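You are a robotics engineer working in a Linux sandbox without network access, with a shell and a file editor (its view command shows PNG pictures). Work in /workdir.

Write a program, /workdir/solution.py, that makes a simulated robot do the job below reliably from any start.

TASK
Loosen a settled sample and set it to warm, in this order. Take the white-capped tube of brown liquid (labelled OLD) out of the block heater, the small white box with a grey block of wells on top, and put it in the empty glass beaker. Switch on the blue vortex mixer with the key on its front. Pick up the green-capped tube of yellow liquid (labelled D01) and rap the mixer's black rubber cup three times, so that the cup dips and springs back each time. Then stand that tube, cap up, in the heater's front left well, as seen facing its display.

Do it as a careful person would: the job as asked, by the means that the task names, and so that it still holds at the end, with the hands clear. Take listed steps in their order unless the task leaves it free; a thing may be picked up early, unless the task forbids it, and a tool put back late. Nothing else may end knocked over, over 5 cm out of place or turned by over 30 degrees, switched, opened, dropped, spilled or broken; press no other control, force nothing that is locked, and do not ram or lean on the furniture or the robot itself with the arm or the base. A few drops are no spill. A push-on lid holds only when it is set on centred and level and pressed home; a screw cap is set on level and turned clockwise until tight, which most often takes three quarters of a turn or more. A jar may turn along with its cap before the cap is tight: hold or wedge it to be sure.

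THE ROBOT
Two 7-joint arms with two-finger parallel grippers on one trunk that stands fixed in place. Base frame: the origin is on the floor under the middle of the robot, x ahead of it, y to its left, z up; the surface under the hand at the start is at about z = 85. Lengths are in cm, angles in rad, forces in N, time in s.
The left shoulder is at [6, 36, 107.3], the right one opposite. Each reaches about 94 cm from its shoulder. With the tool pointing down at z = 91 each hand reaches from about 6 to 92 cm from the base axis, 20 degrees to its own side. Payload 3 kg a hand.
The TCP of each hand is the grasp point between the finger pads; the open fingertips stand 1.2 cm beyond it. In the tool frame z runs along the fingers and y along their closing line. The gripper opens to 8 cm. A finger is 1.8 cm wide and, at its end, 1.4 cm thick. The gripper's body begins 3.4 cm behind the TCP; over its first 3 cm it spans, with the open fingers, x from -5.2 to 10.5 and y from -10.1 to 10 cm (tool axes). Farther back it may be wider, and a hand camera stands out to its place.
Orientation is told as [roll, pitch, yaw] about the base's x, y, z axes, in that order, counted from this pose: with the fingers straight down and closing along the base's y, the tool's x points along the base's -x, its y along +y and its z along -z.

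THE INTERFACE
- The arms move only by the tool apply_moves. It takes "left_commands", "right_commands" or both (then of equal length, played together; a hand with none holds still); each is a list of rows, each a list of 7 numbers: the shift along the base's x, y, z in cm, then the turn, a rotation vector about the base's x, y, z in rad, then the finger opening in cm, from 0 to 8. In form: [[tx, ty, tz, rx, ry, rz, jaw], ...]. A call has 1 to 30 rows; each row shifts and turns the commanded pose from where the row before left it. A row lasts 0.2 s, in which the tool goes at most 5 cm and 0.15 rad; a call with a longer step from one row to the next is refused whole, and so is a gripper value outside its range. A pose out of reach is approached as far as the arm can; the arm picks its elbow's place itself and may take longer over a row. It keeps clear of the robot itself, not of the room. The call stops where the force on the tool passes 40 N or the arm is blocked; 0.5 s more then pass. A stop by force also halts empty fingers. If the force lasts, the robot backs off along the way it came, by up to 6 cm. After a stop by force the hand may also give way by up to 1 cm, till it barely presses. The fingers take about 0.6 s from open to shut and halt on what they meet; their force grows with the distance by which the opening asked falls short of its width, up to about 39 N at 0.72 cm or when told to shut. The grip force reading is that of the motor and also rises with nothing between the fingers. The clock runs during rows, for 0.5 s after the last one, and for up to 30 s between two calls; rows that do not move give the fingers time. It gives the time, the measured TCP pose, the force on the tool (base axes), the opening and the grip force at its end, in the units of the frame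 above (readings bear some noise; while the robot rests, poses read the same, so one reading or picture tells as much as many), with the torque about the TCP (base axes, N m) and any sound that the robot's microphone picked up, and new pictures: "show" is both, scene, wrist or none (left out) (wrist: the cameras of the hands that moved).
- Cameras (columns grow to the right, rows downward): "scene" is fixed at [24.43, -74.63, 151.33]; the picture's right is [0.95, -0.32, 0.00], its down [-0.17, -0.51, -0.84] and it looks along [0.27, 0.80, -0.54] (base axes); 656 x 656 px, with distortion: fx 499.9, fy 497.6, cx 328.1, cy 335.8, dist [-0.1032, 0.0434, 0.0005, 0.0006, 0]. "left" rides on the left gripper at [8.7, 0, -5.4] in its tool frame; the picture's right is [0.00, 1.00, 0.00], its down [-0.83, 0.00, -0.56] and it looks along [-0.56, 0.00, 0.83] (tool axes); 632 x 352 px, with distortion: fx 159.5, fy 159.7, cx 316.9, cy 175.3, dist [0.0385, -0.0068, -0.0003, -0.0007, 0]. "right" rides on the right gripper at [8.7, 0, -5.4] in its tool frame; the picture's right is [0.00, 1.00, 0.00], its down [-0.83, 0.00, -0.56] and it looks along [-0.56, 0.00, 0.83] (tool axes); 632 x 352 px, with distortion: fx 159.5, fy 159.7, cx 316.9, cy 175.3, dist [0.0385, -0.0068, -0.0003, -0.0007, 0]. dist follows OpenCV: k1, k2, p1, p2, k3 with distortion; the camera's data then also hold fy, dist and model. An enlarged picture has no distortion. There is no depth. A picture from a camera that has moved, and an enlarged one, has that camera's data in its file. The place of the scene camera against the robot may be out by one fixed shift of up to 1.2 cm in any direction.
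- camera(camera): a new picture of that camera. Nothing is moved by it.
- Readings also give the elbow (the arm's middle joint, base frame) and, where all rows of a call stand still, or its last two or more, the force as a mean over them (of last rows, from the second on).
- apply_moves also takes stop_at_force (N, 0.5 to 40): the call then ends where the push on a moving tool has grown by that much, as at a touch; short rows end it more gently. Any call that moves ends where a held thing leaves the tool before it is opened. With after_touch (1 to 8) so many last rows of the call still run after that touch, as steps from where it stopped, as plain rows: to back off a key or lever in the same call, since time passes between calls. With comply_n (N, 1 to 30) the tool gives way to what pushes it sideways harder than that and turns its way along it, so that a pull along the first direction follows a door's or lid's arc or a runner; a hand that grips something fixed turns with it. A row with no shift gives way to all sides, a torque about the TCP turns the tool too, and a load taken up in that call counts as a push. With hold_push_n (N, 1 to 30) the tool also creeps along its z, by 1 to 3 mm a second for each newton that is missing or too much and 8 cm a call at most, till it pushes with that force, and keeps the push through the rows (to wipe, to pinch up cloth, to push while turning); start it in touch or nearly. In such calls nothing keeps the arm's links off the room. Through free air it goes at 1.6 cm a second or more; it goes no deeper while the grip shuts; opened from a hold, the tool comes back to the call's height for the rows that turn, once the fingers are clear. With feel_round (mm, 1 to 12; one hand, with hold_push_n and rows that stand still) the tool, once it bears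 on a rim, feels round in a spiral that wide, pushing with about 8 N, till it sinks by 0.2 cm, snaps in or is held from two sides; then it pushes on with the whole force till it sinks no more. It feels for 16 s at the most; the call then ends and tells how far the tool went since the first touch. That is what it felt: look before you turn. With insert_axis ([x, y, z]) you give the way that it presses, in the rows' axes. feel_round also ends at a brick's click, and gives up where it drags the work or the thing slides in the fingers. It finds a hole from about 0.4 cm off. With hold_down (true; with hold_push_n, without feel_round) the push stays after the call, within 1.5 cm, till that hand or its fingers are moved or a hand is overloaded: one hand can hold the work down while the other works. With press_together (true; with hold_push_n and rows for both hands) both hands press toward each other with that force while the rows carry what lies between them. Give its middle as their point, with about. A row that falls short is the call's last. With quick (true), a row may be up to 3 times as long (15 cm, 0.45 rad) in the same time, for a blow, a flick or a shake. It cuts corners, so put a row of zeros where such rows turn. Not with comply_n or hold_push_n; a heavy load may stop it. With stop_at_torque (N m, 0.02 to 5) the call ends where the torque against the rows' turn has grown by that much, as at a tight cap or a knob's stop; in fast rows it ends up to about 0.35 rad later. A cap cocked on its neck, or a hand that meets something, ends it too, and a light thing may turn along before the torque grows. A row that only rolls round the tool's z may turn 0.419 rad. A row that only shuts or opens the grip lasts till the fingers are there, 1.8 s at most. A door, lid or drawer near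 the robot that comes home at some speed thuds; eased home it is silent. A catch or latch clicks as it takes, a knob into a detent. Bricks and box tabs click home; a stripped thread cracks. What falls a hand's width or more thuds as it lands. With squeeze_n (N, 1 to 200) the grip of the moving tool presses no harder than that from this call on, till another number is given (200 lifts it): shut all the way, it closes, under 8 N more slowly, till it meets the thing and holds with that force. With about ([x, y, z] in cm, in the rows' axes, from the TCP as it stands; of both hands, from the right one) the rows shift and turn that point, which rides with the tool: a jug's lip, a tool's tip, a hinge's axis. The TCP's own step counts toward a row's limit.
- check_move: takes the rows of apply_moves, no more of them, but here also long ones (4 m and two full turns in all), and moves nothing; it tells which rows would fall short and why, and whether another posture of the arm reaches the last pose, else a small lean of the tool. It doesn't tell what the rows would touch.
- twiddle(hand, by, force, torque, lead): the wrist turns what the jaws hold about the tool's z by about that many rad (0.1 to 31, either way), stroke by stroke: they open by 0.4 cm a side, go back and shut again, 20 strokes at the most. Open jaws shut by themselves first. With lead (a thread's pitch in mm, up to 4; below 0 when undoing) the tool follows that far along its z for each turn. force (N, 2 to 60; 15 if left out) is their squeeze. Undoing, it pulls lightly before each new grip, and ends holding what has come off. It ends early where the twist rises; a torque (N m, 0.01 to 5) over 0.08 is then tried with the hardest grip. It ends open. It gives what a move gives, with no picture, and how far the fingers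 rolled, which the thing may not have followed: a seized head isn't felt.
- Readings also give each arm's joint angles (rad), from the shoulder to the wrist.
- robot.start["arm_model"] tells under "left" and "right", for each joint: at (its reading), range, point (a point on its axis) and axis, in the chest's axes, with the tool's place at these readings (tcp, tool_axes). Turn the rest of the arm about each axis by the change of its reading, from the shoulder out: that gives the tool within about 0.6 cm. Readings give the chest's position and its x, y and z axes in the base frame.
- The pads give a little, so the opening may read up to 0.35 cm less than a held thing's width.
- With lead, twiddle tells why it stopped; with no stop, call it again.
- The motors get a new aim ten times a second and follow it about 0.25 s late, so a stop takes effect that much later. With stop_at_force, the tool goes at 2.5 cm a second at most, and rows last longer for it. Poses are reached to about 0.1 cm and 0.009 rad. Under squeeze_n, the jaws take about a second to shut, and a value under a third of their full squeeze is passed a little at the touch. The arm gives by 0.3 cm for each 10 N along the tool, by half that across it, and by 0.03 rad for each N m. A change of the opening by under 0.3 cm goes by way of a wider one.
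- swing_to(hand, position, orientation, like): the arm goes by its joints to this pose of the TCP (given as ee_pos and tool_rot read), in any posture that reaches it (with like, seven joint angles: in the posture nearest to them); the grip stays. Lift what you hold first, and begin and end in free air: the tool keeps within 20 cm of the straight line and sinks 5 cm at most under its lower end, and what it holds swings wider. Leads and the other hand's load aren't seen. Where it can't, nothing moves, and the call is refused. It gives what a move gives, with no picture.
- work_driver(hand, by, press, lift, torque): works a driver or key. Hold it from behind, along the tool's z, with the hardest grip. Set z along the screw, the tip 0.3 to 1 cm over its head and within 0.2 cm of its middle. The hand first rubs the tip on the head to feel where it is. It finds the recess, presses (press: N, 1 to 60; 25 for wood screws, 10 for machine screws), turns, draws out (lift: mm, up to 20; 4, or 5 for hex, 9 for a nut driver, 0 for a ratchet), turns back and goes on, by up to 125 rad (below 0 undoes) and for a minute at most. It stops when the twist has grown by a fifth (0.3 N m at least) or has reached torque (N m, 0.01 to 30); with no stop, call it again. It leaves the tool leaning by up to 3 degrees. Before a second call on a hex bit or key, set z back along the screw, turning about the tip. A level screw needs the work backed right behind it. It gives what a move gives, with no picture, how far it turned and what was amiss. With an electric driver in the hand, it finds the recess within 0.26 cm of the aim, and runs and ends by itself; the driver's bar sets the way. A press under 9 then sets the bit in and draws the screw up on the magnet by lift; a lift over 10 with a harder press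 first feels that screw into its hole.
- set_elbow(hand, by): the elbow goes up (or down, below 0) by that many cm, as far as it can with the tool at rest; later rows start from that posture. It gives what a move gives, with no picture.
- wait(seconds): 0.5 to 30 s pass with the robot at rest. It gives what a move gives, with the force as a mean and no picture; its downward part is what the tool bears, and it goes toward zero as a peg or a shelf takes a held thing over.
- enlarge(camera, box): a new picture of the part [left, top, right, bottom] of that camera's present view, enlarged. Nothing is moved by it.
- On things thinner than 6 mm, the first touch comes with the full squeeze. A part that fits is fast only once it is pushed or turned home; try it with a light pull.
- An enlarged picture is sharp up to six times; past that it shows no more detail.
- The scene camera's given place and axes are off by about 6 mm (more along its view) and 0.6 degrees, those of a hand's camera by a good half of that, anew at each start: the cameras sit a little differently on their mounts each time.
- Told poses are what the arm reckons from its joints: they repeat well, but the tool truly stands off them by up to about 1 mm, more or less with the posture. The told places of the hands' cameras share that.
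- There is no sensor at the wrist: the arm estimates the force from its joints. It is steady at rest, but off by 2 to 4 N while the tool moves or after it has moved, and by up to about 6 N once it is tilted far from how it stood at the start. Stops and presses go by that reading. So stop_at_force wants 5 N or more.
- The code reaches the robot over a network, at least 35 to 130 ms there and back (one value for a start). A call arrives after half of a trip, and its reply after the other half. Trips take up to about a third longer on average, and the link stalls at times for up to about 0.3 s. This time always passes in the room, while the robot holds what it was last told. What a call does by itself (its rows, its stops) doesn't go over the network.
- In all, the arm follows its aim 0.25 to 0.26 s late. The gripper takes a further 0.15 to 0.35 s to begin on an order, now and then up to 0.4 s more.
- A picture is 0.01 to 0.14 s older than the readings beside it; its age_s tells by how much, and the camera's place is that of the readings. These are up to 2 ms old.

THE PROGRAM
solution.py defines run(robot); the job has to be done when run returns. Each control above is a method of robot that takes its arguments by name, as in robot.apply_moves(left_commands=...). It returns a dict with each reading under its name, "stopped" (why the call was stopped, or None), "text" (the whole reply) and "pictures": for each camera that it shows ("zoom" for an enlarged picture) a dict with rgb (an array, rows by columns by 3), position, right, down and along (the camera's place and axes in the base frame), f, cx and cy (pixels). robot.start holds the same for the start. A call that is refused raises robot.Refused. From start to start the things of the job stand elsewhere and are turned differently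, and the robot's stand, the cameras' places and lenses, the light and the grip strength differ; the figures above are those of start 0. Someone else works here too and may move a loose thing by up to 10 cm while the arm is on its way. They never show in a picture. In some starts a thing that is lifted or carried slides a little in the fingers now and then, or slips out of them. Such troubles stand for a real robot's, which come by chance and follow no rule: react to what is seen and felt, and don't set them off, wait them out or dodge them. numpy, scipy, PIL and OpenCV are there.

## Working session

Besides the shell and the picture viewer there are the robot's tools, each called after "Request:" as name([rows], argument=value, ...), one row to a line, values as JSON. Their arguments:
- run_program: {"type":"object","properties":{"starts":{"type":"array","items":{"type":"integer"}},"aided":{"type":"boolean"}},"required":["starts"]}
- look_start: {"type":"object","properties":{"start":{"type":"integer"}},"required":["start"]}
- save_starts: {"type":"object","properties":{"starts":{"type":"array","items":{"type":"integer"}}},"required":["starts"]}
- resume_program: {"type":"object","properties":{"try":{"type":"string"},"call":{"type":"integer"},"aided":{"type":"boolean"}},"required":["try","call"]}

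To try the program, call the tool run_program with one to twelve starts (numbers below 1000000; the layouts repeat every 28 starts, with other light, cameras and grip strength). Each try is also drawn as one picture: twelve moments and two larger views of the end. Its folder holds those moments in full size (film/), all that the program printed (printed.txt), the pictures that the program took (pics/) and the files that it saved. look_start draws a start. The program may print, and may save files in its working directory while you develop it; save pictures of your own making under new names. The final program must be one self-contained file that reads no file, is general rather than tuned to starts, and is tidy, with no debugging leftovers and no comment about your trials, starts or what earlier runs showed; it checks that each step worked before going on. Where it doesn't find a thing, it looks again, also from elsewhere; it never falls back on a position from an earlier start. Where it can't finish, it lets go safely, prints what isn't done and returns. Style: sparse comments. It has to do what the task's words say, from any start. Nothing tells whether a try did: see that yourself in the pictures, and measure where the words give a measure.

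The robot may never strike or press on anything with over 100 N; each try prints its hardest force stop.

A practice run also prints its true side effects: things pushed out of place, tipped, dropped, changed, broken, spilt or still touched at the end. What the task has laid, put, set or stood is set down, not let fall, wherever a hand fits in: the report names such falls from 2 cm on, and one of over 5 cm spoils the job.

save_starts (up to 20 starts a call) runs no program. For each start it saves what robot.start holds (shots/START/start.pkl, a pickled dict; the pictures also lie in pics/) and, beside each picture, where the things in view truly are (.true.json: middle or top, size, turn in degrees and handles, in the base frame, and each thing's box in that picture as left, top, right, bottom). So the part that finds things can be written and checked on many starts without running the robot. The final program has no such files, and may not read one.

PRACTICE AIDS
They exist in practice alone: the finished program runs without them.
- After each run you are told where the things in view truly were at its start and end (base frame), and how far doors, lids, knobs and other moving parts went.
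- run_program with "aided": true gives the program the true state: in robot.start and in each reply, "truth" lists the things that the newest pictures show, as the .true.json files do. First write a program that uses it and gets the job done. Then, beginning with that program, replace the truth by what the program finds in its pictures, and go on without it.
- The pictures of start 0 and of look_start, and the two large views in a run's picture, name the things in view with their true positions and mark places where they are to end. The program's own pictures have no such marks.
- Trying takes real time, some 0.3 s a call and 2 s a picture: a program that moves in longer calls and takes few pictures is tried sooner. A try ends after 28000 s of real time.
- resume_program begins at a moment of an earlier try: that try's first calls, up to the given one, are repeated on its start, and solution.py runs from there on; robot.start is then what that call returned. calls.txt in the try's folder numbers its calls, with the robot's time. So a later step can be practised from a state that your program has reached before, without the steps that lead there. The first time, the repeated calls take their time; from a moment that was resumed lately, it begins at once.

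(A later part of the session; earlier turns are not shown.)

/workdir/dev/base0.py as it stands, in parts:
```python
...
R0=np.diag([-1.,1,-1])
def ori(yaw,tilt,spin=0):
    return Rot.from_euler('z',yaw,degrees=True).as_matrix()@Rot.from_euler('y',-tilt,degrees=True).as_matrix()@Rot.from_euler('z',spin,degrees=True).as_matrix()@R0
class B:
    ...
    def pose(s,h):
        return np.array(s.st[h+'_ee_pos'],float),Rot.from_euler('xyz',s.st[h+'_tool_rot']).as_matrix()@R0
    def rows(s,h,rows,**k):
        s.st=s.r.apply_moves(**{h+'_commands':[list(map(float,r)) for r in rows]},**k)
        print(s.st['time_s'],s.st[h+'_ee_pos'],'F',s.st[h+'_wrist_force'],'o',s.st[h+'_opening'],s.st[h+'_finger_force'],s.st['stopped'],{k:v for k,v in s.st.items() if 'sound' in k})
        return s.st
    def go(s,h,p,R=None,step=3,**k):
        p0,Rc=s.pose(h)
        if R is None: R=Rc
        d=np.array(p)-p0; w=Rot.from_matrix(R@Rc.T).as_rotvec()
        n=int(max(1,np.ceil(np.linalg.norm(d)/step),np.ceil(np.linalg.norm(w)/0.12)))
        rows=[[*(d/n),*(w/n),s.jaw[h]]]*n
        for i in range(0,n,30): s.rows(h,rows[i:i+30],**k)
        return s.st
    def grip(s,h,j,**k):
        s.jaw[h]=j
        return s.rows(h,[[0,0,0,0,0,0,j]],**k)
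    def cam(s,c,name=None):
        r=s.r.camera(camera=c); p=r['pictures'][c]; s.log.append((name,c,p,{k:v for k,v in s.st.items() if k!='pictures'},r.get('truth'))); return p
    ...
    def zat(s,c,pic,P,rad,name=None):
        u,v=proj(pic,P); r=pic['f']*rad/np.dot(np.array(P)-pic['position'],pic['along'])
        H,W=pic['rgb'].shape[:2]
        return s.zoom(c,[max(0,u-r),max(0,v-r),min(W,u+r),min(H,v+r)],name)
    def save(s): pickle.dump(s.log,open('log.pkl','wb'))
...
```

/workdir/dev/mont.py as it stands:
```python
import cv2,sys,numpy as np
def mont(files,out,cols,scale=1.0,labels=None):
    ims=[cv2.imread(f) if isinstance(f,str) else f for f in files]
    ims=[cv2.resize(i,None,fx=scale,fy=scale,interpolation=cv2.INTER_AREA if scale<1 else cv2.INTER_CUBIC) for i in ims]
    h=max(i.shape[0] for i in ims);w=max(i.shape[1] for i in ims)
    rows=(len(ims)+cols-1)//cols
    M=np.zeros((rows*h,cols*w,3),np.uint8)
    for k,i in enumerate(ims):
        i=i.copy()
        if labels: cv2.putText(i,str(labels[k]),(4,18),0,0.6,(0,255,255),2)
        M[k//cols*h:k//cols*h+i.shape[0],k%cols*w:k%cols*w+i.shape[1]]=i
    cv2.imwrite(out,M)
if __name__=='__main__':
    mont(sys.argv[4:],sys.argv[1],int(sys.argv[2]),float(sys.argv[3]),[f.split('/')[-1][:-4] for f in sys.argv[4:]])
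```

```bash
cd /workdir/dev; head -22 ../runs/005_start0/printed.txt | cut -c1-110; cat > t.py <<'E'
import pickle,numpy as np,cv2
from mont import mont
L=pickle.load(open('../runs/005_start0/log.pkl','rb'))
print([(i,l[0]) for i,l in enumerate(L)])
g=lambda i,L=L:L[i][2]['rgb'][::-1,::-1,::-1]
ix=[1,3,4,5,6,7,9,14,16]
mont([g(i) for i in ix],'m.png',3,0.8,[L[i][0] for i in ix])
for i in (4,5,6,7): print([ (t['name'],t['centre'],t['tilt']) for t in L[i][4] if t['name'] in('waste tube','lab beaker')])
E
python3 t.py
```

```text
1.8 [34.98, 16.24, 121.99] F [0.4, -0.1, -0.7] o 7.99 0.1 None {}
4.1 [29.93, 41.95, 122.01] F [0.8, -1.0, -0.1] o 7.99 0.1 None {}
6.9 [74.53, -22.49, 110.04] F [-0.3, 1.2, -0.3] o 4.0 0.0 None {}
8.0 [76.32, -22.43, 104.67] F [-1.2, -2.3, -2.0] o 4.0 0.0 None {}
9.3 [78.02, -22.58, 102.0] F [0.7, -1.6, -3.2] o 4.0 0.1 None {}
11.3 [78.03, -22.57, 102.03] F [-0.1, -2.5, -2.9] o 1.59 19.1 None {}
13.7 [77.99, -22.47, 110.1] F [0.0, -1.3, -1.5] o 1.63 18.5 None {}
17.3 [37.8, -17.57, 107.95] F [-0.8, -2.0, -2.8] o 1.59 19.1 None {}
18.4 [37.78, -17.6, 106.03] F [-1.8, -1.2, -2.4] o 1.59 18.8 None {}
20.4 [37.82, -17.6, 96.53] F [-1.3, -0.8, -1.6] o 1.59 18.8 None {}
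22.9 [37.87, -17.62, 94.83] F [0.5, -0.2, -3.4] o 1.59 18.5 stopped in row 10 (right hand): the force on the t
24.3 [37.87, -17.63, 94.82] F [0.0, -1.7, -3.6] o 2.81 0.0 None {}
25.6 [37.87, -17.62, 94.82] F [0.0, -2.0, -3.8] o 3.26 0.0 None {}
26.9 [35.72, -17.65, 104.92] F [-0.6, -2.0, -4.5] o 3.29 0.1 None {}
30.4 [67.48, -8.52, 102.48] F [-0.4, 0.6, -2.6] o 0.0 0.0 None {}
32.1 [67.87, -8.51, 88.33] F [-0.8, 0.5, -2.0] o 0.0 0.1 None {}
33.0 [68.85, -8.52, 88.49] F [-1.1, 0.6, 0.1] o 0.0 0.1 None {}
35.0 [69.23, -8.44, 88.46] F [-0.2, 0.2, 0.2] o 0.0 0.1 stopped in row 7 (right hand): the force on the tool c
 z of: [2.269, -4.712]
chest position: [-0.01, -0.0, 107.28]
chest axes: [[1.0, 0.0, 0.0001], [0.0, 1.0, -0.0001], [-0.0001, 0.0001, 1.0]]
stopped in row 7 (right hand): the force on the tool changed by as much as was asked; the commanded pose now l
[(0, 'pre'), (1, 'held'), (2, 'lift'), (3, 'lift'), (4, 'over'), (5, 'in'), (6, 'rel'), (7, 'after'), (8, 'key'), (9, 'key'), (10, 'key2'), (11, 'key2'), (12, 'pre'), (13, 'lift'), (14, 'lift'), (15, 'cup'), (16, 'cup'), (17, None), (18, 'cup'), (19, 'well'), (20, 'well'), (21, 'end')]
[('waste tube', [37.8, -17.6, 104.4], 0), ('lab beaker', [37.8, -17.6, 89.7], 0)]
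[('waste tube', [37.8, -17.6, 93.0], 0), ('lab beaker', [37.8, -17.6, 89.7], 0)]
[('waste tube', [37.9, -17.9, 91.3], 4), ('lab beaker', [37.9, -17.5, 89.7], 0)]
[('waste tube', [35.4, -18.1, 101.5], 6), ('lab beaker', [35.7, -17.6, 99.9], 1)]
```

View /workdir/dev/m.png

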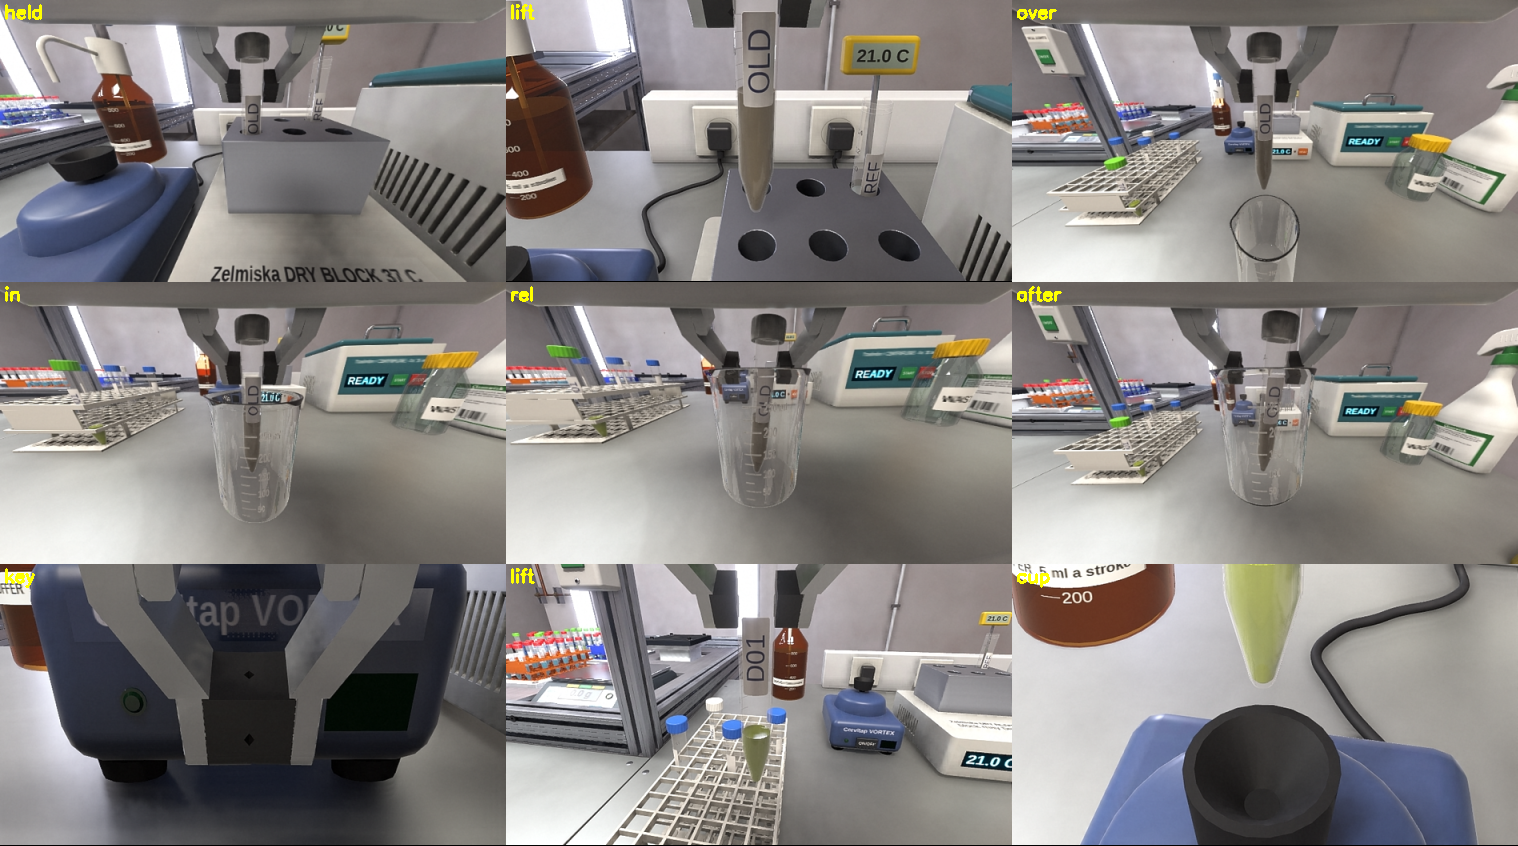

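```bash
cd /workdir; cat > dev/e4.py <<'E'
def run(robot):
    b=B(robot); h='right'; A=np.array
    key=A([70.9,-8.5,87.6]); s=robot.start['pictures']['scene']
    for tilt in (20,28):
        R=ori(0,tilt); b.jaw[h]=0
        K=key+[-0.2-1.25,0,0.8]
        b.go(h,K+[-2,0,10],R); b.go(h,K+[-0.6,0,0],R,step=2)
        for i in range(8):
            r=robot.apply_moves(right_commands=[[0.15,0,0,0,0,0,0],[0]*7,[0]*7])
            b.st=r
            c=robot.camera(camera='scene')
            print(r['right_ee_pos'],r['right_wrist_force'],r['right_torque'],[t['now'] for t in c['truth'] if t['name']=='vortex mixer key'],r['text'][r['text'].find('chest axes')+70:])
            if r['right_wrist_force'][0]<-14: break
        b.zat('scene',s,key+[0,0,4],9,'side')
        b.go(h,K+[-3,0,0],R); print(b.st['text'][-100:]); p=b.cam(h,'key2'); b.zat(h,p,key,4,'key2')
    b.save()
E
cat dev/base0.py dev/e4.py > solution.py
```

```text
(no output)
```

Request:
run_program(starts=[1], aided=true)

```text
start 1: the program ran to its end; ended at 30 s after 44 calls; force stops 0; side effects: none; picture: runs/006_start1/film.png
truly, at the start (base frame, cm): waste tube middle [78.0, -22.5, 98.5], turned -90.0 degrees; lab beaker middle [40.2, -12.1, 89.7], turned -79.0 degrees; vortex mixer key middle [70.9, -8.5, 87.6], slid to -0.0 (shut 0.0, open 0.2); test tube middle [46.1, 5.8, 91.2], turned -90.0 degrees; vortex cup middle [78.0, -8.5, 95.5], slid to -0.0 (shut 0.0, open 0.3); front left heater well top [78.0, -22.5, 92.6], turned -90.0 degrees; cell light button middle [60.8, 29.0, 114.0], slid to -0.0 (shut 0.0, open 0.2); tube cap middle [56.0, 10.0, 96.7], turned -118.0 degrees; tube cap middle [60.0, 5.8, 96.7], turned -43.0 degrees; tube cap middle [62.0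, 14.1, 96.7], turned -136.0 degrees; tube cap middle [56.0, 16.2, 96.7], turned -140.0 degrees; tube cap middle [46.1, 5.8, 96.7], turned -90.0 degrees; tube cap middle [78.0, -22.5, 104.0], turned -90.0 degrees; empty tube middle [56.0, 10.0, 91.2], turned -118.0 degrees; stem thermometer middle [82.9, -29.5, 101.4], turned -90.0 degrees; empty tube middle [60.0, 5.8, 91.2], turned -43.0 degrees
truly, at the end (base frame, cm): waste tube middle [78.0, -22.5, 98.5], turned -90.0 degrees; lab beaker middle [40.2, -12.1, 89.7], turned -79.0 degrees; vortex mixer key middle [70.9, -8.5, 87.6], slid to -0.0 (shut 0.0, open 0.2); test tube middle [46.1, 5.8, 91.2], turned -90.0 degrees; vortex cup middle [78.0, -8.5, 95.5], slid to -0.0 (shut 0.0, open 0.3); front left heater well top [78.0, -22.5, 92.6], turned -90.0 degrees; vortex mixer middle [78.0, -8.5, 89.5], turned -90.0 degrees; empty tube middle [60.0, 5.8, 91.2], turned -43.0 degrees; tube cap middle [60.0, 5.8, 96.7], turned -43.0 degrees; cell light button middle [60.8, 29.0, 114.0], slid to -0.0 (shut 0.0, open 0.2); block heater middle [77.0, -26.0, 91.7], turned -90.0 degrees; empty tube middle [56.0, 10.0, 91.2], turned -118.0 degrees; heater key middle [66.9, -30.7, 88.8], slid to -0.0 (shut 0.0, open 0.2); test-tube rack middle [57.0, 11.0, 88.5], turned -90.0 degrees; tube cap middle [56.0, 10.0, 96.7], turned -118.0 degrees; tube cap middle [62.0, 14.1, 96.7], turned -136.0 degrees
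truly, parts that move: vortex mixer key slides from 0 (shut) to 2 (open) mm: -0 at the start, -0 to 1.5 on the way, -0 at the end; vortex cup slides from 0 (shut) to 3 (open) mm: -0 at the start, -0 to -0 on the way, -0 at the end; cell light button slides from 0 (shut) to 2 (open) mm: -0 at the start, -0 to -0 on the way, -0 at the end; heater key slides from 0 (shut) to 2 (open) mm: -0 at the start, -0 to -0 on the way, -0 at the end
3.0 [67.5, -8.51, 98.38] F [0.2, 0.4, 0.9] o 0.0 17.4 None {}
4.7 [68.77, -8.5, 88.5] F [-1.3, 0.4, 2.5] o 0.0 17.1 None {}
[68.98, -8.48, 88.52] [-0.7, 1.6, 1.4] [-0.14, 0.01, -0.2] [-0.0] 
[69.03, -8.45, 88.47] [-1.7, 1.4, 3.3] [-0.18, -0.03, -0.26] [-0.0] , 1.0]]
[69.24, -8.46, 88.53] [-2.9, 1.5, 2.4] [-0.1, -0.16, -0.29] [-0.0] , 1.0]]
[69.36, -8.45, 88.52] [-2.7, 2.4, 2.9] [-0.32, 0.02, -0.36] [-0.0] , 1.0]]
[69.47, -8.39, 88.5] [-2.8, 2.6, 2.2] [-0.27, -0.08, -0.33] [0.06] , 1.0]]
heard: click
[69.51, -8.4, 88.49] [-4.2, 3.7, 2.6] [-0.36, -0.1, -0.48] [0.1] , 1.0]]
[69.56, -8.4, 88.5] [-8.4, 1.8, 2.9] [-0.26, -0.12, -0.48] [0.15] , 1.0]]
[69.57, -8.4, 88.5] [-11.4, 1.6, 3.6] [-0.31, 0.01, -0.45] [0.15] , 1.0]]
15.7 [66.83, -8.63, 88.28] F [-0.1, 0.4, -0.5] o 0.0 17.2 None {}
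chest position: [-0.0, -0.0, 107.28]
chest axes: [[1.0, 0.0, 0.0], [0.0, 1.0, 0.0], [0.0, 0.0, 1.0]]
17.2 [67.54, -8.53, 98.49] F [-1.9, -0.3, 0.4] o 0.0 17.4 None {}
19.0 [68.87, -8.47, 88.44] F [-0.7, 0.5, 1.5] o 0.0 17.2 None {}
[68.97, -8.42, 88.43] [-1.6, 1.0, 0.8] [-0.09, -0.01, -0.04] [-0.0] 
[69.17, -8.45, 88.47] [-1.5, 1.6, 1.9] [-0.22, -0.03, -0.2] [-0.0] , 1.0]]
[69.24, -8.4, 88.43] [-1.8, 1.5, 1.5] [-0.22, -0.09, -0.22] [-0.0] , 1.0]]
[69.34, -8.4, 88.44] [-3.1, 1.8, 2.9] [-0.22, 0.11, -0.21] [0.04] , 1.0]]
[69.45, -8.36, 88.45] [-6.5, 3.9, 3.3] [-0.35, 0.07, -0.52] [0.15] , 1.0]]
heard: click
[69.46, -8.37, 88.45] [-8.8, 3.3, 3.5] [-0.31, 0.05, -0.49] [0.15] , 1.0]]
[69.47, -8.36, 88.44] [-12.8, 1.5, 4.4] [-0.29, 0.16, -0.51] [0.15] , 1.0]]
[69.48, -8.36, 88.44] [-18.5, 0.8, 5.3] [-0.22, 0.16, -0.57] [0.15] 
29.9 [66.99, -8.66, 88.3] F [0.5, -0.2, 0.4] o 0.0 17.5 None {}
: [0.02, 0.01, 107.31]
chest axes: [[1.0, 0.0, -0.0001], [0.0, 1.0, -0.0001], [0.0001, 0.0001, 1.0]]
```

```bash
cd /workdir/dev; cat > t.py <<'E'
import pickle,numpy as np,cv2
from mont import mont
L=pickle.load(open('../runs/006_start1/log.pkl','rb'))
g=lambda i,L=L:L[i][2]['rgb'][::-1,::-1,::-1]
mont([g(2),g(5),L[0][2]['rgb'][150:500,:,::-1],L[3][2]['rgb'][150:500,:,::-1]],'m.png',2,0.8)
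E
python3 t.py
```

```text
(no output)
```

View /workdir/dev/m.png

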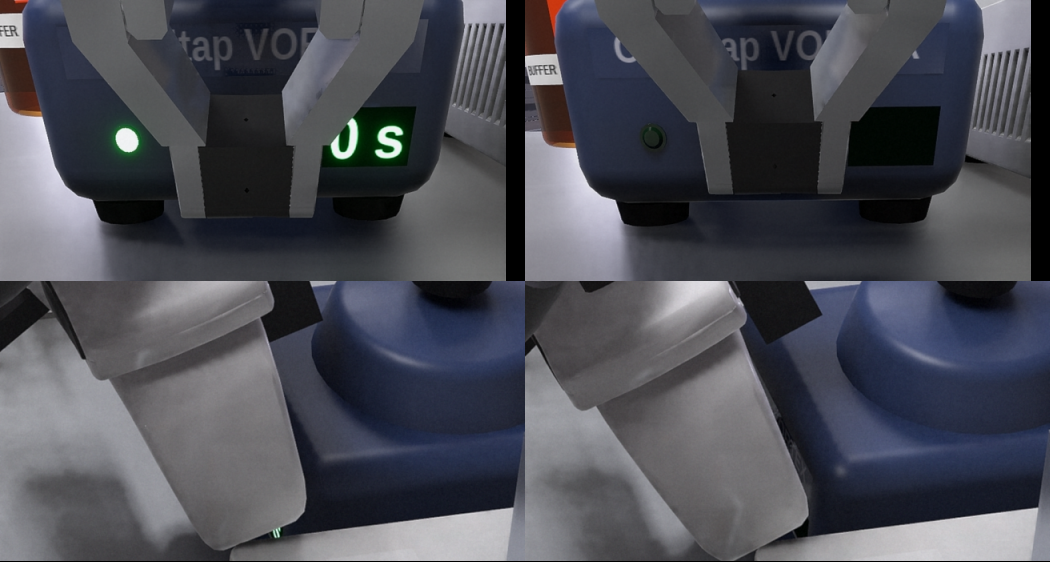

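```bash
cd /workdir; cat > dev/e5.py <<'E'
def run(robot):
    b=B(robot); h='right'; A=np.array
    key=A([70.9,-8.5,87.6]); s=robot.start['pictures']['scene']; cup=A([78,-8.5,0]); g=[46.1,5.8]
    p,_=b.pose('left'); b.go('left',[35,p[1],122]); b.go('left',[30,42,122])
    R=ori(0,22); b.jaw[h]=0
    K=key+[-0.2-1.25,0,0.8]
    b.go(h,K+[-2,0,10],R); b.go(h,K+[-1,0,0],R,step=2)
    tail=lambda r:print('    ',r['text'][r['text'].find('chest axes'):].split('\n')[1:],[k for k in r if 'hear' in k],r.get('heard'))
    tail(b.rows(h,[[0.4,0,0,0,0,0,0]]*3+[[0]*7]*2+[[-1,0,0,0,0,0,0]]))
    b.go(h,K+[-2,0,16],R)
    R=ori(10,35); b.jaw[h]=4; G=A([g[0],g[1],94.8])
    b.go(h,G-R[:,2]*6+[0,0,5],R); b.go(h,G,R,step=1)
    b.grip(h,0,squeeze_n=20)
    b.go(h,G+[0,0,14],R,step=1.5)
    C=cup+[0,0,104.85]
    b.go(h,C+[0,0,3],R); b.go(h,C+[0,0,2],R)
    z=lambda d:[0,0,d,0,0,0,0]
    def show(): b.zat('scene',s,[73,-8.5,91],8,'disp'); b.zat(h,b.cam(h),[78,-8.5,97],3,'cup')
    tail(b.rows(h,[z(-2.55),z(0),z(2.55)]));show()
    b.go(h,C+[0,0,1],R)
    tail(b.rows(h,[z(-0.5)]*4+[z(1.5)],stop_at_force=9,after_touch=1));show()
    b.go(h,C+[0,0,1],R)
    tail(b.rows(h,[z(-1.5),z(0),z(0)]));show()
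    tail(b.rows(h,[z(0),z(0)]*5));show()
    tail(b.rows(h,[z(2)]));show()
    b.save()
E
cat dev/base0.py dev/e5.py > solution.py
```

```text
(no output)
```

Request:
run_program(starts=[1])

```text
start 1: the program ran to its end; ended at 37 s after 34 calls; force stops 0; side effects: tube d01 is still touched; picture: runs/007_start1/film.png
truly, at the start (base frame, cm): waste tube middle [78.0, -22.5, 98.5], turned -90.0 degrees; lab beaker middle [40.2, -12.1, 89.7], turned -79.0 degrees; vortex mixer key middle [70.9, -8.5, 87.6], slid to -0.0 (shut 0.0, open 0.2); test tube middle [46.1, 5.8, 91.2], turned -90.0 degrees; vortex cup middle [78.0, -8.5, 95.5], slid to -0.0 (shut 0.0, open 0.3); front left heater well top [78.0, -22.5, 92.6], turned -90.0 degrees; cell light button middle [60.8, 29.0, 114.0], slid to -0.0 (shut 0.0, open 0.2); tube cap middle [56.0, 10.0, 96.7], turned -118.0 degrees; tube cap middle [60.0, 5.8, 96.7], turned -43.0 degrees; tube cap middle [62.0, 14.1, 96.7], turned -136.0 degrees; tube cap middle [56.0, 16.2, 96.7], turned -140.0 degrees; tube cap middle [46.1, 5.8, 96.7], turned -90.0 degrees; tube cap middle [78.0, -22.5, 104.0], turned -90.0 degrees; empty tube middle [56.0, 10.0, 91.2], turned -118.0 degrees; stem thermometer middle [82.9, -29.5, 101.4], turned -90.0 degrees; empty tube middle [60.0, 5.8, 91.2], turned -43.0 degrees
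truly, at the end (base frame, cm): waste tube middle [78.0, -22.5, 98.5], turned -90.0 degrees; lab beaker middle [40.2, -12.1, 89.7], turned -79.0 degrees; vortex mixer key middle [70.9, -8.5, 87.6], slid to -0.0 (shut 0.0, open 0.2); test tube middle [77.9, -8.5, 102.7], turned -91.0 degrees; vortex cup middle [78.0, -8.5, 95.5], slid to -0.0 (shut 0.0, open 0.3); front left heater well top [78.0, -22.5, 92.6], turned -90.0 degrees; tube cap middle [78.0, -8.5, 108.3], turned -91.0 degrees; tube cap middle [78.0, -22.5, 104.0], turned -90.0 degrees; vortex mixer middle [78.0, -8.5, 89.5], turned -90.0 degrees; stem thermometer middle [82.9, -29.5, 101.4], turned -90.0 degrees; dummy tube middle [82.6, -29.5, 98.5], turned -90.0 degrees; block heater middle [77.0, -26.0, 91.7], turned -90.0 degrees; tube cap middle [60.0, 5.8, 96.7], turned -43.0 degrees; dispenser plunger middle [98.5, 5.5, 113.7], slid to -0.0 (shut 0.0, open 2.8); buffer dispenser middle [95.9, 5.5, 97.5], turned -90.0 degrees; empty tube middle [60.0, 5.8, 91.2], turned -43.0 degrees
truly, parts that move: vortex mixer key slides from 0 (shut) to 2 (open) mm: -0 at the start, -0 to -0 on the way, -0 at the end; vortex cup slides from 0 (shut) to 3 (open) mm: -0 at the start, -0 to 3 on the way, -0 at the end; cell light button slides from 0 (shut) to 2 (open) mm: -0 at the start, -0 to -0 on the way, -0 at the end; centrifuge lid turns from 0 (shut) to 95 (open) degrees: -0 at the start, -0 to -0 on the way, -0 at the end; heater key slides from 0 (shut) to 2 (open) mm: -0 at the start, -0 to -0 on the way, -0 at the end; spray bottle trigger turns from 0 (shut) to 20 (open) degrees: -0 at the start, -0 to -0 on the way, -0 at the end; centrifuge start key slides from 0 (shut) to 2 (open) mm: -0 at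 the start, -0 to -0 on the way, -0 at the end; dispenser plunger slides from 0 (shut) to 28 (open) mm: -0 at the start, -0 to -0 on the way, -0 at the end
2.2 [34.97, 9.9, 121.94] F [0.2, -0.7, -0.4] o 7.99 0.1 None {}
4.9 [29.98, 42.08, 122.09] F [-0.9, -0.9, -0.3] o 7.99 0.0 None {}
8.1 [67.44, -8.46, 98.43] F [0.4, -0.2, 0.0] o 0.0 17.0 None {}
9.8 [68.44, -8.51, 88.41] F [-2.1, 1.4, 1.2] o 0.0 17.7 None {}
11.6 [68.68, -8.57, 88.42] F [1.6, 3.6, 3.5] o 0.0 17.1 None {}
     ['heard: click'] ['heard'] click
13.3 [67.37, -8.54, 104.33] F [0.0, 0.1, 1.1] o 0.0 16.5 None {}
15.9 [42.73, 5.23, 104.71] F [0.6, -0.7, 1.2] o 4.0 0.0 None {}
18.6 [46.07, 5.78, 94.9] F [-0.8, -0.8, 0.7] o 4.0 0.0 None {}
20.0 [46.12, 5.73, 94.85] F [-0.6, -0.5, 0.9] o 1.59 22.4 None {}
22.6 [46.03, 5.81, 108.86] F [-0.1, -0.5, 0.4] o 1.59 21.6 None {}
25.5 [78.0, -8.46, 107.92] F [0.0, -0.2, 0.7] o 1.59 22.1 None {}
26.3 [78.01, -8.51, 106.85] F [-1.4, -2.0, 1.4] o 1.55 21.7 None {}
27.4 [78.02, -8.49, 106.73] F [-0.2, -0.8, 1.8] o 1.59 21.7 None {}
     ['heard: click'] ['heard'] click
28.4 [78.0, -8.44, 105.94] F [-0.2, 0.1, 1.7] o 1.59 21.8 None {}
30.4 [78.07, -8.46, 105.46] F [-1.2, -1.2, -0.5] o 1.59 22.2 None {}
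     ['heard: click'] ['heard'] click
31.4 [77.91, -8.58, 105.85] F [-0.3, -0.2, -0.2] o 1.59 22.2 None {}
32.5 [77.92, -8.54, 104.56] F [0.8, -0.2, 4.4] o 1.59 21.8 None {}
     ['heard: click'] ['heard'] click
35.3 [77.92, -8.53, 104.55] F [0.3, -0.5, 4.6] o 1.59 22.5 None {}
     [] [] None
36.3 [77.93, -8.52, 106.39] F [-0.4, -0.9, 0.8] o 1.59 21.2 None {}
     [] [] None
```

```bash
cd /workdir/dev; cat > t.py <<'E'
import pickle,numpy as np,cv2
from mont import mont
L=pickle.load(open('../runs/007_start1/log.pkl','rb')); L5=pickle.load(open('../runs/005_start0/log.pkl','rb'))
g=lambda i,L=L:L[i][2]['rgb'][::-1,::-1,::-1]
mont([g(11,L5),g(2),g(8),g(14),L[0][2]['rgb'][150:500,:,::-1],L[12][2]['rgb'][150:500,:,::-1]],'m.png',3,0.7)
E
python3 t.py
```

```text
(no output)
```

View /workdir/dev/m.png

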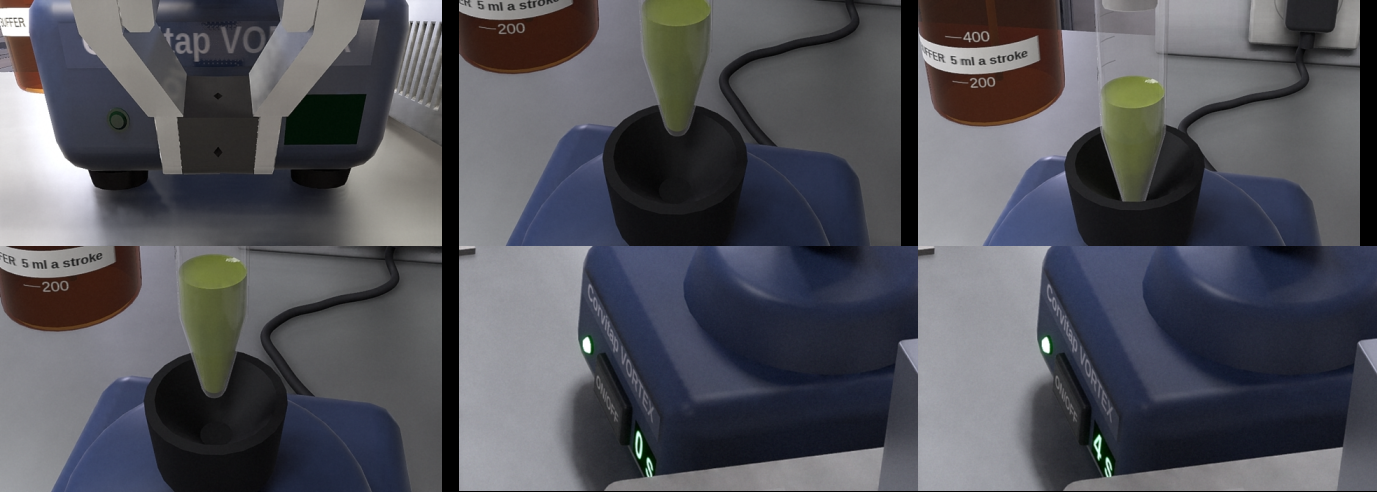

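```bash
cd /workdir/dev; cat > p1_core.py <<'E'
"""Put the OLD tube in the beaker, switch on the mixer, rap its cup with D01 and stand D01 in the heater."""
import itertools

import cv2
import numpy as np
from scipy import ndimage
from scipy.optimize import least_squares
from scipy.spatial.transform import Rotation

UP = np.array([0.0, 0.0, 1.0])
BENCH = 85.0


def unit(v):
    return v / np.maximum(np.linalg.norm(v, axis=-1, keepdims=True), 1e-9)


def turn(axis, degrees):
    return Rotation.from_euler(axis, degrees, degrees=True).as_matrix()


def heading(degrees):
    return np.array([np.cos(np.radians(degrees)), np.sin(np.radians(degrees)), 0.0])


def bearing(v):
    return np.degrees(np.arctan2(v[1], v[0]))


def placed(points, pose):
    """Points of a thing that stands on the bench at pose (x, y, yaw)."""
    return np.asarray(points, float) @ turn("z", pose[2]).T + [pose[0], pose[1], BENCH]


def lathe(*profile, n=32):
    """Points of a round body about the z axis, from (radius, z) pairs."""
    a = np.linspace(0, 2 * np.pi, n, endpoint=False)
    return np.vstack([np.c_[r * np.cos(a), r * np.sin(a), np.full(n, z)] for r, z in profile])


def corners(xs, ys, zs):
    return np.array(list(itertools.product(xs, ys, zs)), float)


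class View:
    """A picture and its camera; shift corrects the camera's place along its own axes."""

    def __init__(self, picture, shift=(0, 0, 0), gain=(1, 1, 1)):
        self.picture = picture
        self.axes = np.array([picture["right"], picture["down"], picture["along"]], float)
        self.place = np.array(picture["position"], float) + np.asarray(shift) @ self.axes
        self.focal = np.array([picture["f"], picture.get("fy", picture["f"])], float)
        self.centre = np.array([picture["cx"], picture["cy"]], float)
        self.dist = np.array(picture.get("dist", [0] * 5), float)
        self.size = np.array(picture["rgb"].shape[1::-1])
        rgb = cv2.GaussianBlur(picture["rgb"].astype(np.float32), (0, 0), 0.7) * np.float32(gain)
        self.r, self.g, self.b = np.log(rgb + 12).transpose(2, 0, 1)
        self.light = (self.r + self.g + self.b) / 3

    def tint(self, name):
        r, g, b = self.r, self.g, self.b
        return {
            "dark": lambda: -self.light,
            "black": lambda: -np.maximum(np.maximum(r, g), b),
            "green": lambda: g - np.maximum(r, b),
            "blue": lambda: b - np.maximum(r, g),
            "orange": lambda: r - np.maximum(g, b),
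            "yellow": lambda: np.minimum(r, g) - b,
            "teal": lambda: np.minimum(g, b) - r,
        }[name]()

    def _bend(self, xy):
        k1, k2, p1, p2, k3 = self.dist
        x, y = xy[..., 0], xy[..., 1]
        rr = np.minimum(x * x + y * y, 6.0)
        scale = 1 + rr * (k1 + rr * (k2 + rr * k3))
        return np.stack([x * scale + 2 * p1 * x * y + p2 * (rr + 2 * x * x),
                         y * scale + 2 * p2 * x * y + p1 * (rr + 2 * y * y)], -1)

    def project(self, points):
        d = (np.asarray(points, float) - self.place) @ self.axes.T
        return self._bend(d[..., :2] / np.maximum(d[..., 2:], 0.05)) * self.focal + self.centre

    def ray(self, uv):
        seen = (np.asarray(uv, float) - self.centre) / self.focal
        xy = seen.copy()
        for _ in range(8):
            xy += seen - self._bend(xy)
        return unit(np.concatenate([xy, np.ones_like(xy[..., :1])], -1) @ self.axes)

    def on_level(self, uv, z):
        d = self.ray(uv)
        return self.place + d * (z - self.place[2]) / np.minimum(d[..., 2:], -1e-3)

    def inside(self, uv, border=0):
        return np.all((uv >= border) & (uv <= self.size - 1 - border), axis=-1)

    def scale(self, point):
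        """Pixels per cm at a point."""
        return self.focal[0] / max((point - self.place) @ self.axes[2], 0.05)

    def sample(self, image, points):
        return pixels(image, self.project(points))


def pixels(image, uv):
    return ndimage.map_coordinates(image, [uv[..., 1], uv[..., 0]], order=1, cval=np.nan)


def blobs(mask, least):
    """Pixel lists (u, v) of the connected parts of a mask, largest first."""
    count, labels, stats, _ = cv2.connectedComponentsWithStats(mask.astype(np.uint8))
    order = sorted(range(1, count), key=lambda i: -stats[i, cv2.CC_STAT_AREA])
    return [np.argwhere(labels == i)[:, ::-1].astype(float) for i in order[:30]
            if stats[i, cv2.CC_STAT_AREA] >= least]


def hull_samples(uv, n=48):
    """Evenly spaced places on the convex outline of uv, as weights on its points, with outward normals."""
    a = cv2.convexHull(uv.astype(np.float32), returnPoints=False).ravel()
    b = np.roll(a, -1)
    side = uv[b] - uv[a]
    length = np.linalg.norm(side, axis=1)
    ends = np.cumsum(length)
    along = (np.arange(n) + 0.5) / n * ends[-1]
    k = np.searchsorted(ends, along)
    back = (ends[k] - along) / np.maximum(length[k], 1e-9)
    weights = np.zeros((n, len(uv)))
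    weights[np.arange(n), a[k]] += back
    weights[np.arange(n), b[k]] += 1 - back
    normal = unit(side[k][:, ::-1] * [1, -1])
    return weights, normal * np.sign(np.sum(normal * (weights @ uv - uv.mean(0)), 1, keepdims=True))


def fit_outlines(view, images, shape, guess, reach, spread, contrast=0.12):
    """Adjust guess until each convex part of shape(guess) is outlined by a fall in its image.

    reach is how far to search (cm) and spread how far each parameter may stray.
    Returns the parameters and, for each part, the share of its outline that lies on such an edge.
    """
    x = start = np.array(guess, float)
    for width in (reach, reach, reach / 2, reach / 4, reach / 4):
        edges = []
        for image, part in zip(images, shape(x)):
            uv, scale = view.project(part), view.scale(part.mean(0))
            weights, normal = hull_samples(uv)
            span = max(int(width * scale), 4)
            steps = np.arange(-span - 2, span + 3)
            profile = pixels(image, (weights @ uv)[:, None] + normal[:, None] * steps[:, None])
            fall = np.nan_to_num(profile[:, :-4] + profile[:, 1:-3] - profile[:, 3:-1] - profile[:, 4:]) / 2
            best = np.argmax(fall * (1 - 0.5 * (steps[2:-2] / span) ** 2), 1)
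            found = fall[np.arange(len(best)), best] > contrast
            offset = np.sum(normal * (weights @ uv), 1) + steps[2:-2][best]
            edges.append((weights, normal, offset, found, max(0.04 * scale, 1.5)))

        def gaps(p):
            return [(np.sum(normal * (weights @ view.project(part)), 1) - offset) / slack
                    for part, (weights, normal, offset, _, slack) in zip(shape(p), edges)]

        def errors(p):
            return np.concatenate([g[e[3]] for g, e in zip(gaps(p), edges)] + [(p - start) / spread])

        x = least_squares(errors, x, loss="soft_l1" if width == reach else "cauchy",
                          f_scale=0.5, x_scale=spread, max_nfev=25).x
    return x, np.array([np.mean(e[3] & (abs(g) < 1)) for g, e in zip(gaps(x), edges)])
E
cat > cal.py <<'E'
from p1_core import *
import pickle
from base0 import R0
np.set_printoptions(precision=3,suppress=True,linewidth=200)
L3,L4,L5=[pickle.load(open(f'../runs/00{i}_start0/log.pkl','rb')) for i in (3,4,5)]
W={'fl':(78,-22.5),'fm':(78,-26),'fr':(78,-29.5),'rl':(82.6,-22.5),'rm':(82.6,-26)}
well=lambda k:lathe((0.92,98.5))+[*W[k],0]
cap=lathe((1.1,96.1),(1.1,97.2),(1.0,97.3))+[46.1,5.8,0]
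obs=[(L4[12],'dark',[well(k) for k in('fr','fm','rm')]),(L4[14],'dark',[well(k) for k in('fr','fm','rl')]),(L4[17],'dark',[well(k) for k in('fr','fm','rm','rl')]),(L3[6],'dark',[well(k) for k in('fr','fm','rm')]),(L3[1],'dark',[well(k) for k in('fr','fm','rm')]),(L5[3],'dark',[well(k) for k in('fr','fm','fl','rm')]),(L3[11],'green',[cap]),
 (L4[1],'orange',[corners([66.6],[-32.4,-29.0],[87.6,90])]),(L3[1],'orange',[corners([66.6],[-32.4,-29.0],[87.6,90])])]
if __name__=='__main__':
  print([(i,l[0]) for i,l in enumerate(L3)])
  A=[];B=[]
  for l,t,parts in obs:
    v=View(l[2]); im=v.tint(t)
    x,q=fit_outlines(v,[im]*len(parts),lambda x:[p+x@v.axes for p in parts],[0,0,0],0.6,np.array([1,1,1.]))
    c=(np.mean([p.mean(0) for p in parts],0)-v.place)@v.axes.T
    print(t,c,x,q)
    # apparent = true - s + w x c
    M=np.c_[-np.eye(3),np.array([np.cross(e,c) for e in np.eye(3)]).T]
    d=unit(c); Wt=np.eye(3)-np.outer(d,d)*(0.6 if t=='dark' else 1)
    A.append(Wt@M);B.append(Wt@x)
  s=np.linalg.lstsq(np.vstack(A),np.concatenate(B),rcond=None)[0]; print(s,np.degrees(s[3:]),(np.vstack(A)@s-np.concatenate(B)).reshape(-1,3))
E
python3 cal.py
```

```text
[(0, 'a'), (1, 'heater'), (2, 'mixer'), (3, 'b'), (4, 'mixer'), (5, None), (6, 'hand'), (7, 'c'), (8, 'block'), (9, None), (10, 'hand'), (11, 'd'), (12, 'green'), (13, 'e'), (14, 'beaker')]
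dark [-3.229 -4.276 26.29 ] [ 0.016 -0.133  0.228] [1. 1. 1.]
dark [-7.696 -6.467 25.608] [ 0.016 -0.14   0.111] [1.    1.    0.312]
dark [-3.623 -0.991 25.025] [ 0.003 -0.135  0.221] [1.    1.    1.    0.917]
dark [37.007 10.92  81.187] [0. 0. 0.] [0. 0. 0.]
dark [-7.331  9.281 32.172] [-0.091  0.067  0.71 ] [1. 1. 1.]
dark [-3.57  -6.228 14.425] [ 0.022 -0.157  0.055] [1. 1. 1. 1.]
green [-0.26   0.494 19.561] [0.1   0.003 0.076] [1.]
orange [-5.791 23.302 33.834] [-0.189  1.391  1.501] [0.708]
orange [-10.834  -6.188  27.451] [ 0.07   0.177 -0.057] [0.833]
[-0.071  0.258 -0.09  -0.007 -0.002 -0.007] [-0.397 -0.087 -0.379] [[-0.023  0.067 -0.042]
 [-0.027  0.109  0.016]
 [ 0.012  0.071 -0.05 ]
 [ 0.     0.054  0.028]
 [ 0.084  0.061 -0.299]
 [-0.006  0.036  0.041]
 [-0.055 -0.124  0.002]
 [ 0.067 -0.189  0.142]
 [-0.002 -0.127 -0.03 ]]
```

```bash
cd /workdir/dev; sed -i 's/(L3\[6\],/(L3[8],/; s/(L3\[11\],/(L3[12],/' cal.py; python3 - <<'E'
import re
s=open('cal.py').read()
s=s.replace(""",
 (L4[1],'orange',[corners([66.6],[-32.4,-29.0],[87.6,90])]),(L3[1],'orange',[corners([66.6],[-32.4,-29.0],[87.6,90])])]""",""",(L5[20],'dark',[well(k) for k in('fr','fm','fl')])]""")
open('cal.py','w').write(s)
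E
python3 cal.py | tail -n +2
```

```text
dark [-3.229 -4.276 26.29 ] [ 0.016 -0.133  0.228] [1. 1. 1.]
dark [-7.696 -6.467 25.608] [ 0.016 -0.14   0.111] [1.    1.    0.312]
dark [-3.623 -0.991 25.025] [ 0.003 -0.135  0.221] [1.    1.    1.    0.917]
dark [-4.436 -1.846 17.374] [ 0.021 -0.16   0.269] [1. 1. 1.]
dark [-7.331  9.281 32.172] [-0.091  0.067  0.71 ] [1. 1. 1.]
dark [-3.57  -6.228 14.425] [ 0.022 -0.157  0.055] [1. 1. 1. 1.]
green [-0.308  0.484 19.572] [ 0.098 -0.027  0.236] [1.]
dark [-3.473 -6.18  13.26 ] [ 0.033 -0.128 -0.004] [0. 1. 1.]
[-0.029  0.119 -0.161  0.    -0.    -0.001] [ 0.026 -0.003 -0.033] [[ 0.003 -0.003 -0.028]
 [ 0.014  0.02   0.026]
 [ 0.019  0.005 -0.023]
 [-0.011  0.029 -0.045]
 [ 0.048 -0.1   -0.212]
 [ 0.013  0.052  0.061]
 [-0.071 -0.099  0.001]
 [ 0.011  0.04   0.087]]
```

```bash
cd /workdir/dev; cat > t.py <<'E'
from cal import *
MP=np.array([8.65,0,-5.32]); al=unit(np.array([-0.562,0,0.827])); MA=np.array([[0,1,0],np.cross(al,[0,1,0]),al])
# mean told mount
D=[];AL=[]
for s in range(28):
    d=pickle.load(open(f'../shots/{s}/start.pkl','rb'))
    for h in ['left','right']:
        p=d['pictures'][h]; R=Rotation.from_euler('xyz',d[h+'_tool_rot']).as_matrix()@R0
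        D.append(R.T@(p['position']-d[h+'_ee_pos'])); AL.append(R.T@p['along'])
print(np.mean(D,0),np.std(D,0),np.mean(AL,0)*100)
for i in (7,8):
    p=dict(L4[i][2]); p.update(position=MP,right=MA[0],down=MA[1],along=MA[2])
    v=View(p,(-0.029,0.119,-0.161))
    sh=lambda x:[np.vstack([corners([0.875],[x[4]-x[0],x[4]+x[0]],[x[1],x[2]]),corners([-0.875],[x[4]-x[3],x[4]+x[3]],[x[5]])])]
    print(fit_outlines(v,[v.tint('dark')],sh,[0.83,-0.57,0.96,0.7,0,-0.57],0.3,np.ones(6)))
# mixer
def tri(ob):
    r=least_squares(lambda P:np.concatenate([View(l[2],(-0.029,0.119,-0.161)).project(P)-uv for l,uv in ob]),[78,-15,95]); return r.x
m=View(L3[4][2],(-0.029,0.119,-0.161))
def plane(v,uv,ax,val):
    d=v.ray(uv); return v.place+d*(val-v.place[ax])/d[ax]
for n,uv,x in [('key',(285,111),70.7),('key',(349,139),70.7),('disp',(230,111),71),('disp',(275,136),71),('led',(379,124),70.9)]: print(n,plane(m,uv,0,x))
sh0=(-0.029,0.119,-0.161)
def cup(x): return [lathe((x[0],x[1]),(x[2],x[3]))+[78,-8.5,0]]
def body(x):
    hx,hy,z0,z1,rc,rd,zd,rd2,zd2=x
    prof=lathe((rc-0.5,z0),(rc,z0+0.6),(rc,z1-0.6),(rc-0.6,z1),n=16)
    return [np.vstack([prof+c for c in corners([-hx+rc,hx-rc],[-hy+rc,hy-rc],[0])]+[lathe((rd,zd),(rd2,zd2))])+[78,-8.5,0]]
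for l in (L3[2],L3[4],L4[15],L4[18],L5[16],L3[1]):
    v=View(l[2],sh0); print('cup',*fit_outlines(v,[v.tint('black')],cup,[1.45,94.6,1.62,96.5],0.4,np.ones(4)))
    print('body',*fit_outlines(v,[v.tint('blue')],body,[7,5.7,86,90.5,1.4,4,93,3,94],0.8,np.ones(9)*.5))
E
python3 t.py
```

```text
[ 8.648 -0.006 -5.307] [0.049 0.042 0.048] [-56.22    0.011  82.702]
(array([ 0.831, -0.336,  0.794,  0.672, -0.034, -0.739]), array([0.917]))
(array([ 0.837, -0.158,  0.791,  0.682, -0.031, -0.746]), array([0.917]))
key [ 70.7   -10.117  87.101]
key [70.7   -6.832 88.701]
disp [ 71.    -13.055  86.941]
disp [ 71.    -10.585  88.399]
led [70.9   -5.234 87.736]
cup [ 1.392 94.404  1.575 96.613] [0.812]
body [ 7.11   5.885 86.105 90.922  1.457  3.87  92.926  3.04  93.956] [0.396]
cup [ 1.396 94.922  1.643 96.634] [0.729]
body [ 6.883  5.858 86.066 90.792  1.321  3.535 93.744  3.117 93.844] [0.646]
cup [ 1.593 94.838  1.791 96.3  ] [0.792]
body [ 6.843  5.71  86.    91.021  1.09   4.    93.     3.    94.   ] [0.562]
cup [ 1.257 94.21   1.78  96.486] [0.729]
body [ 6.861  5.905 86.062 91.017  0.728  4.    93.     3.02  93.964] [0.312]
cup [ 1.491 94.599  1.732 96.414] [0.688]
body [ 7.383  5.849 86.    90.63   1.421  4.    93.     3.    94.   ] [0.104]
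cup [ 1.388 94.408  1.608 96.567] [0.938]
body [ 7.091  5.851 86.021 90.895  1.461  3.851 92.898  3.018 93.943] [0.5]
```

```bash
cd /workdir/dev; cat > viz.py <<'E'
import cv2,numpy as np
from mont import mont
def draw(v,parts,col=(0,0,255),im=None,flip=True):
    if im is None: im=np.ascontiguousarray(v.picture['rgb'][:,:,::-1]).copy()
    for p in parts:
        h=cv2.convexHull(np.clip(v.project(p),-3000,3000).astype(np.float32))
        cv2.polylines(im,[(h*16).astype(np.int32)],True,col,1,cv2.LINE_AA,4)
    return im
def heat(im,lo,hi): return cv2.cvtColor(np.clip((im-lo)/(hi-lo)*255,0,255).astype(np.uint8),cv2.COLOR_GRAY2BGR)
E
cat > t.py <<'E'
from cal import *
from viz import *
sh0=(-0.029,0.119,-0.161)
def body(x):
    hx,hy,z0,z1,rc=x
    prof=lathe((rc-0.6,z0),(rc,z0+0.8),(rc,z1-0.8),(rc-0.6,z1),n=16)
    return [np.vstack([prof+c for c in corners([-hx+rc,hx-rc],[-hy+rc,hy-rc],[0])])+[78,-8.5,0],lathe((4.5,90.9),(4.05,92.9),(3.4,93.6),(1.5,94))+[78,-8.5,0],lathe((1.4,94.5),(1.62,96.55))+[78,-8.5,0],corners([70.7],[-10.1,-6.9],[86.8,88.4])]
ims=[]
for l in (L3[2],L3[4],L4[18]):
    v=View(l[2],sh0); ims+=[draw(v,body([7,5.85,86.05,90.9,1.4]))[::-1,::-1],heat(v.tint('blue'),-0.2,0.7)[::-1,::-1]]
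mont(ims,'m.png',2,1)
E
python3 t.py
```

```text
(no output)
```

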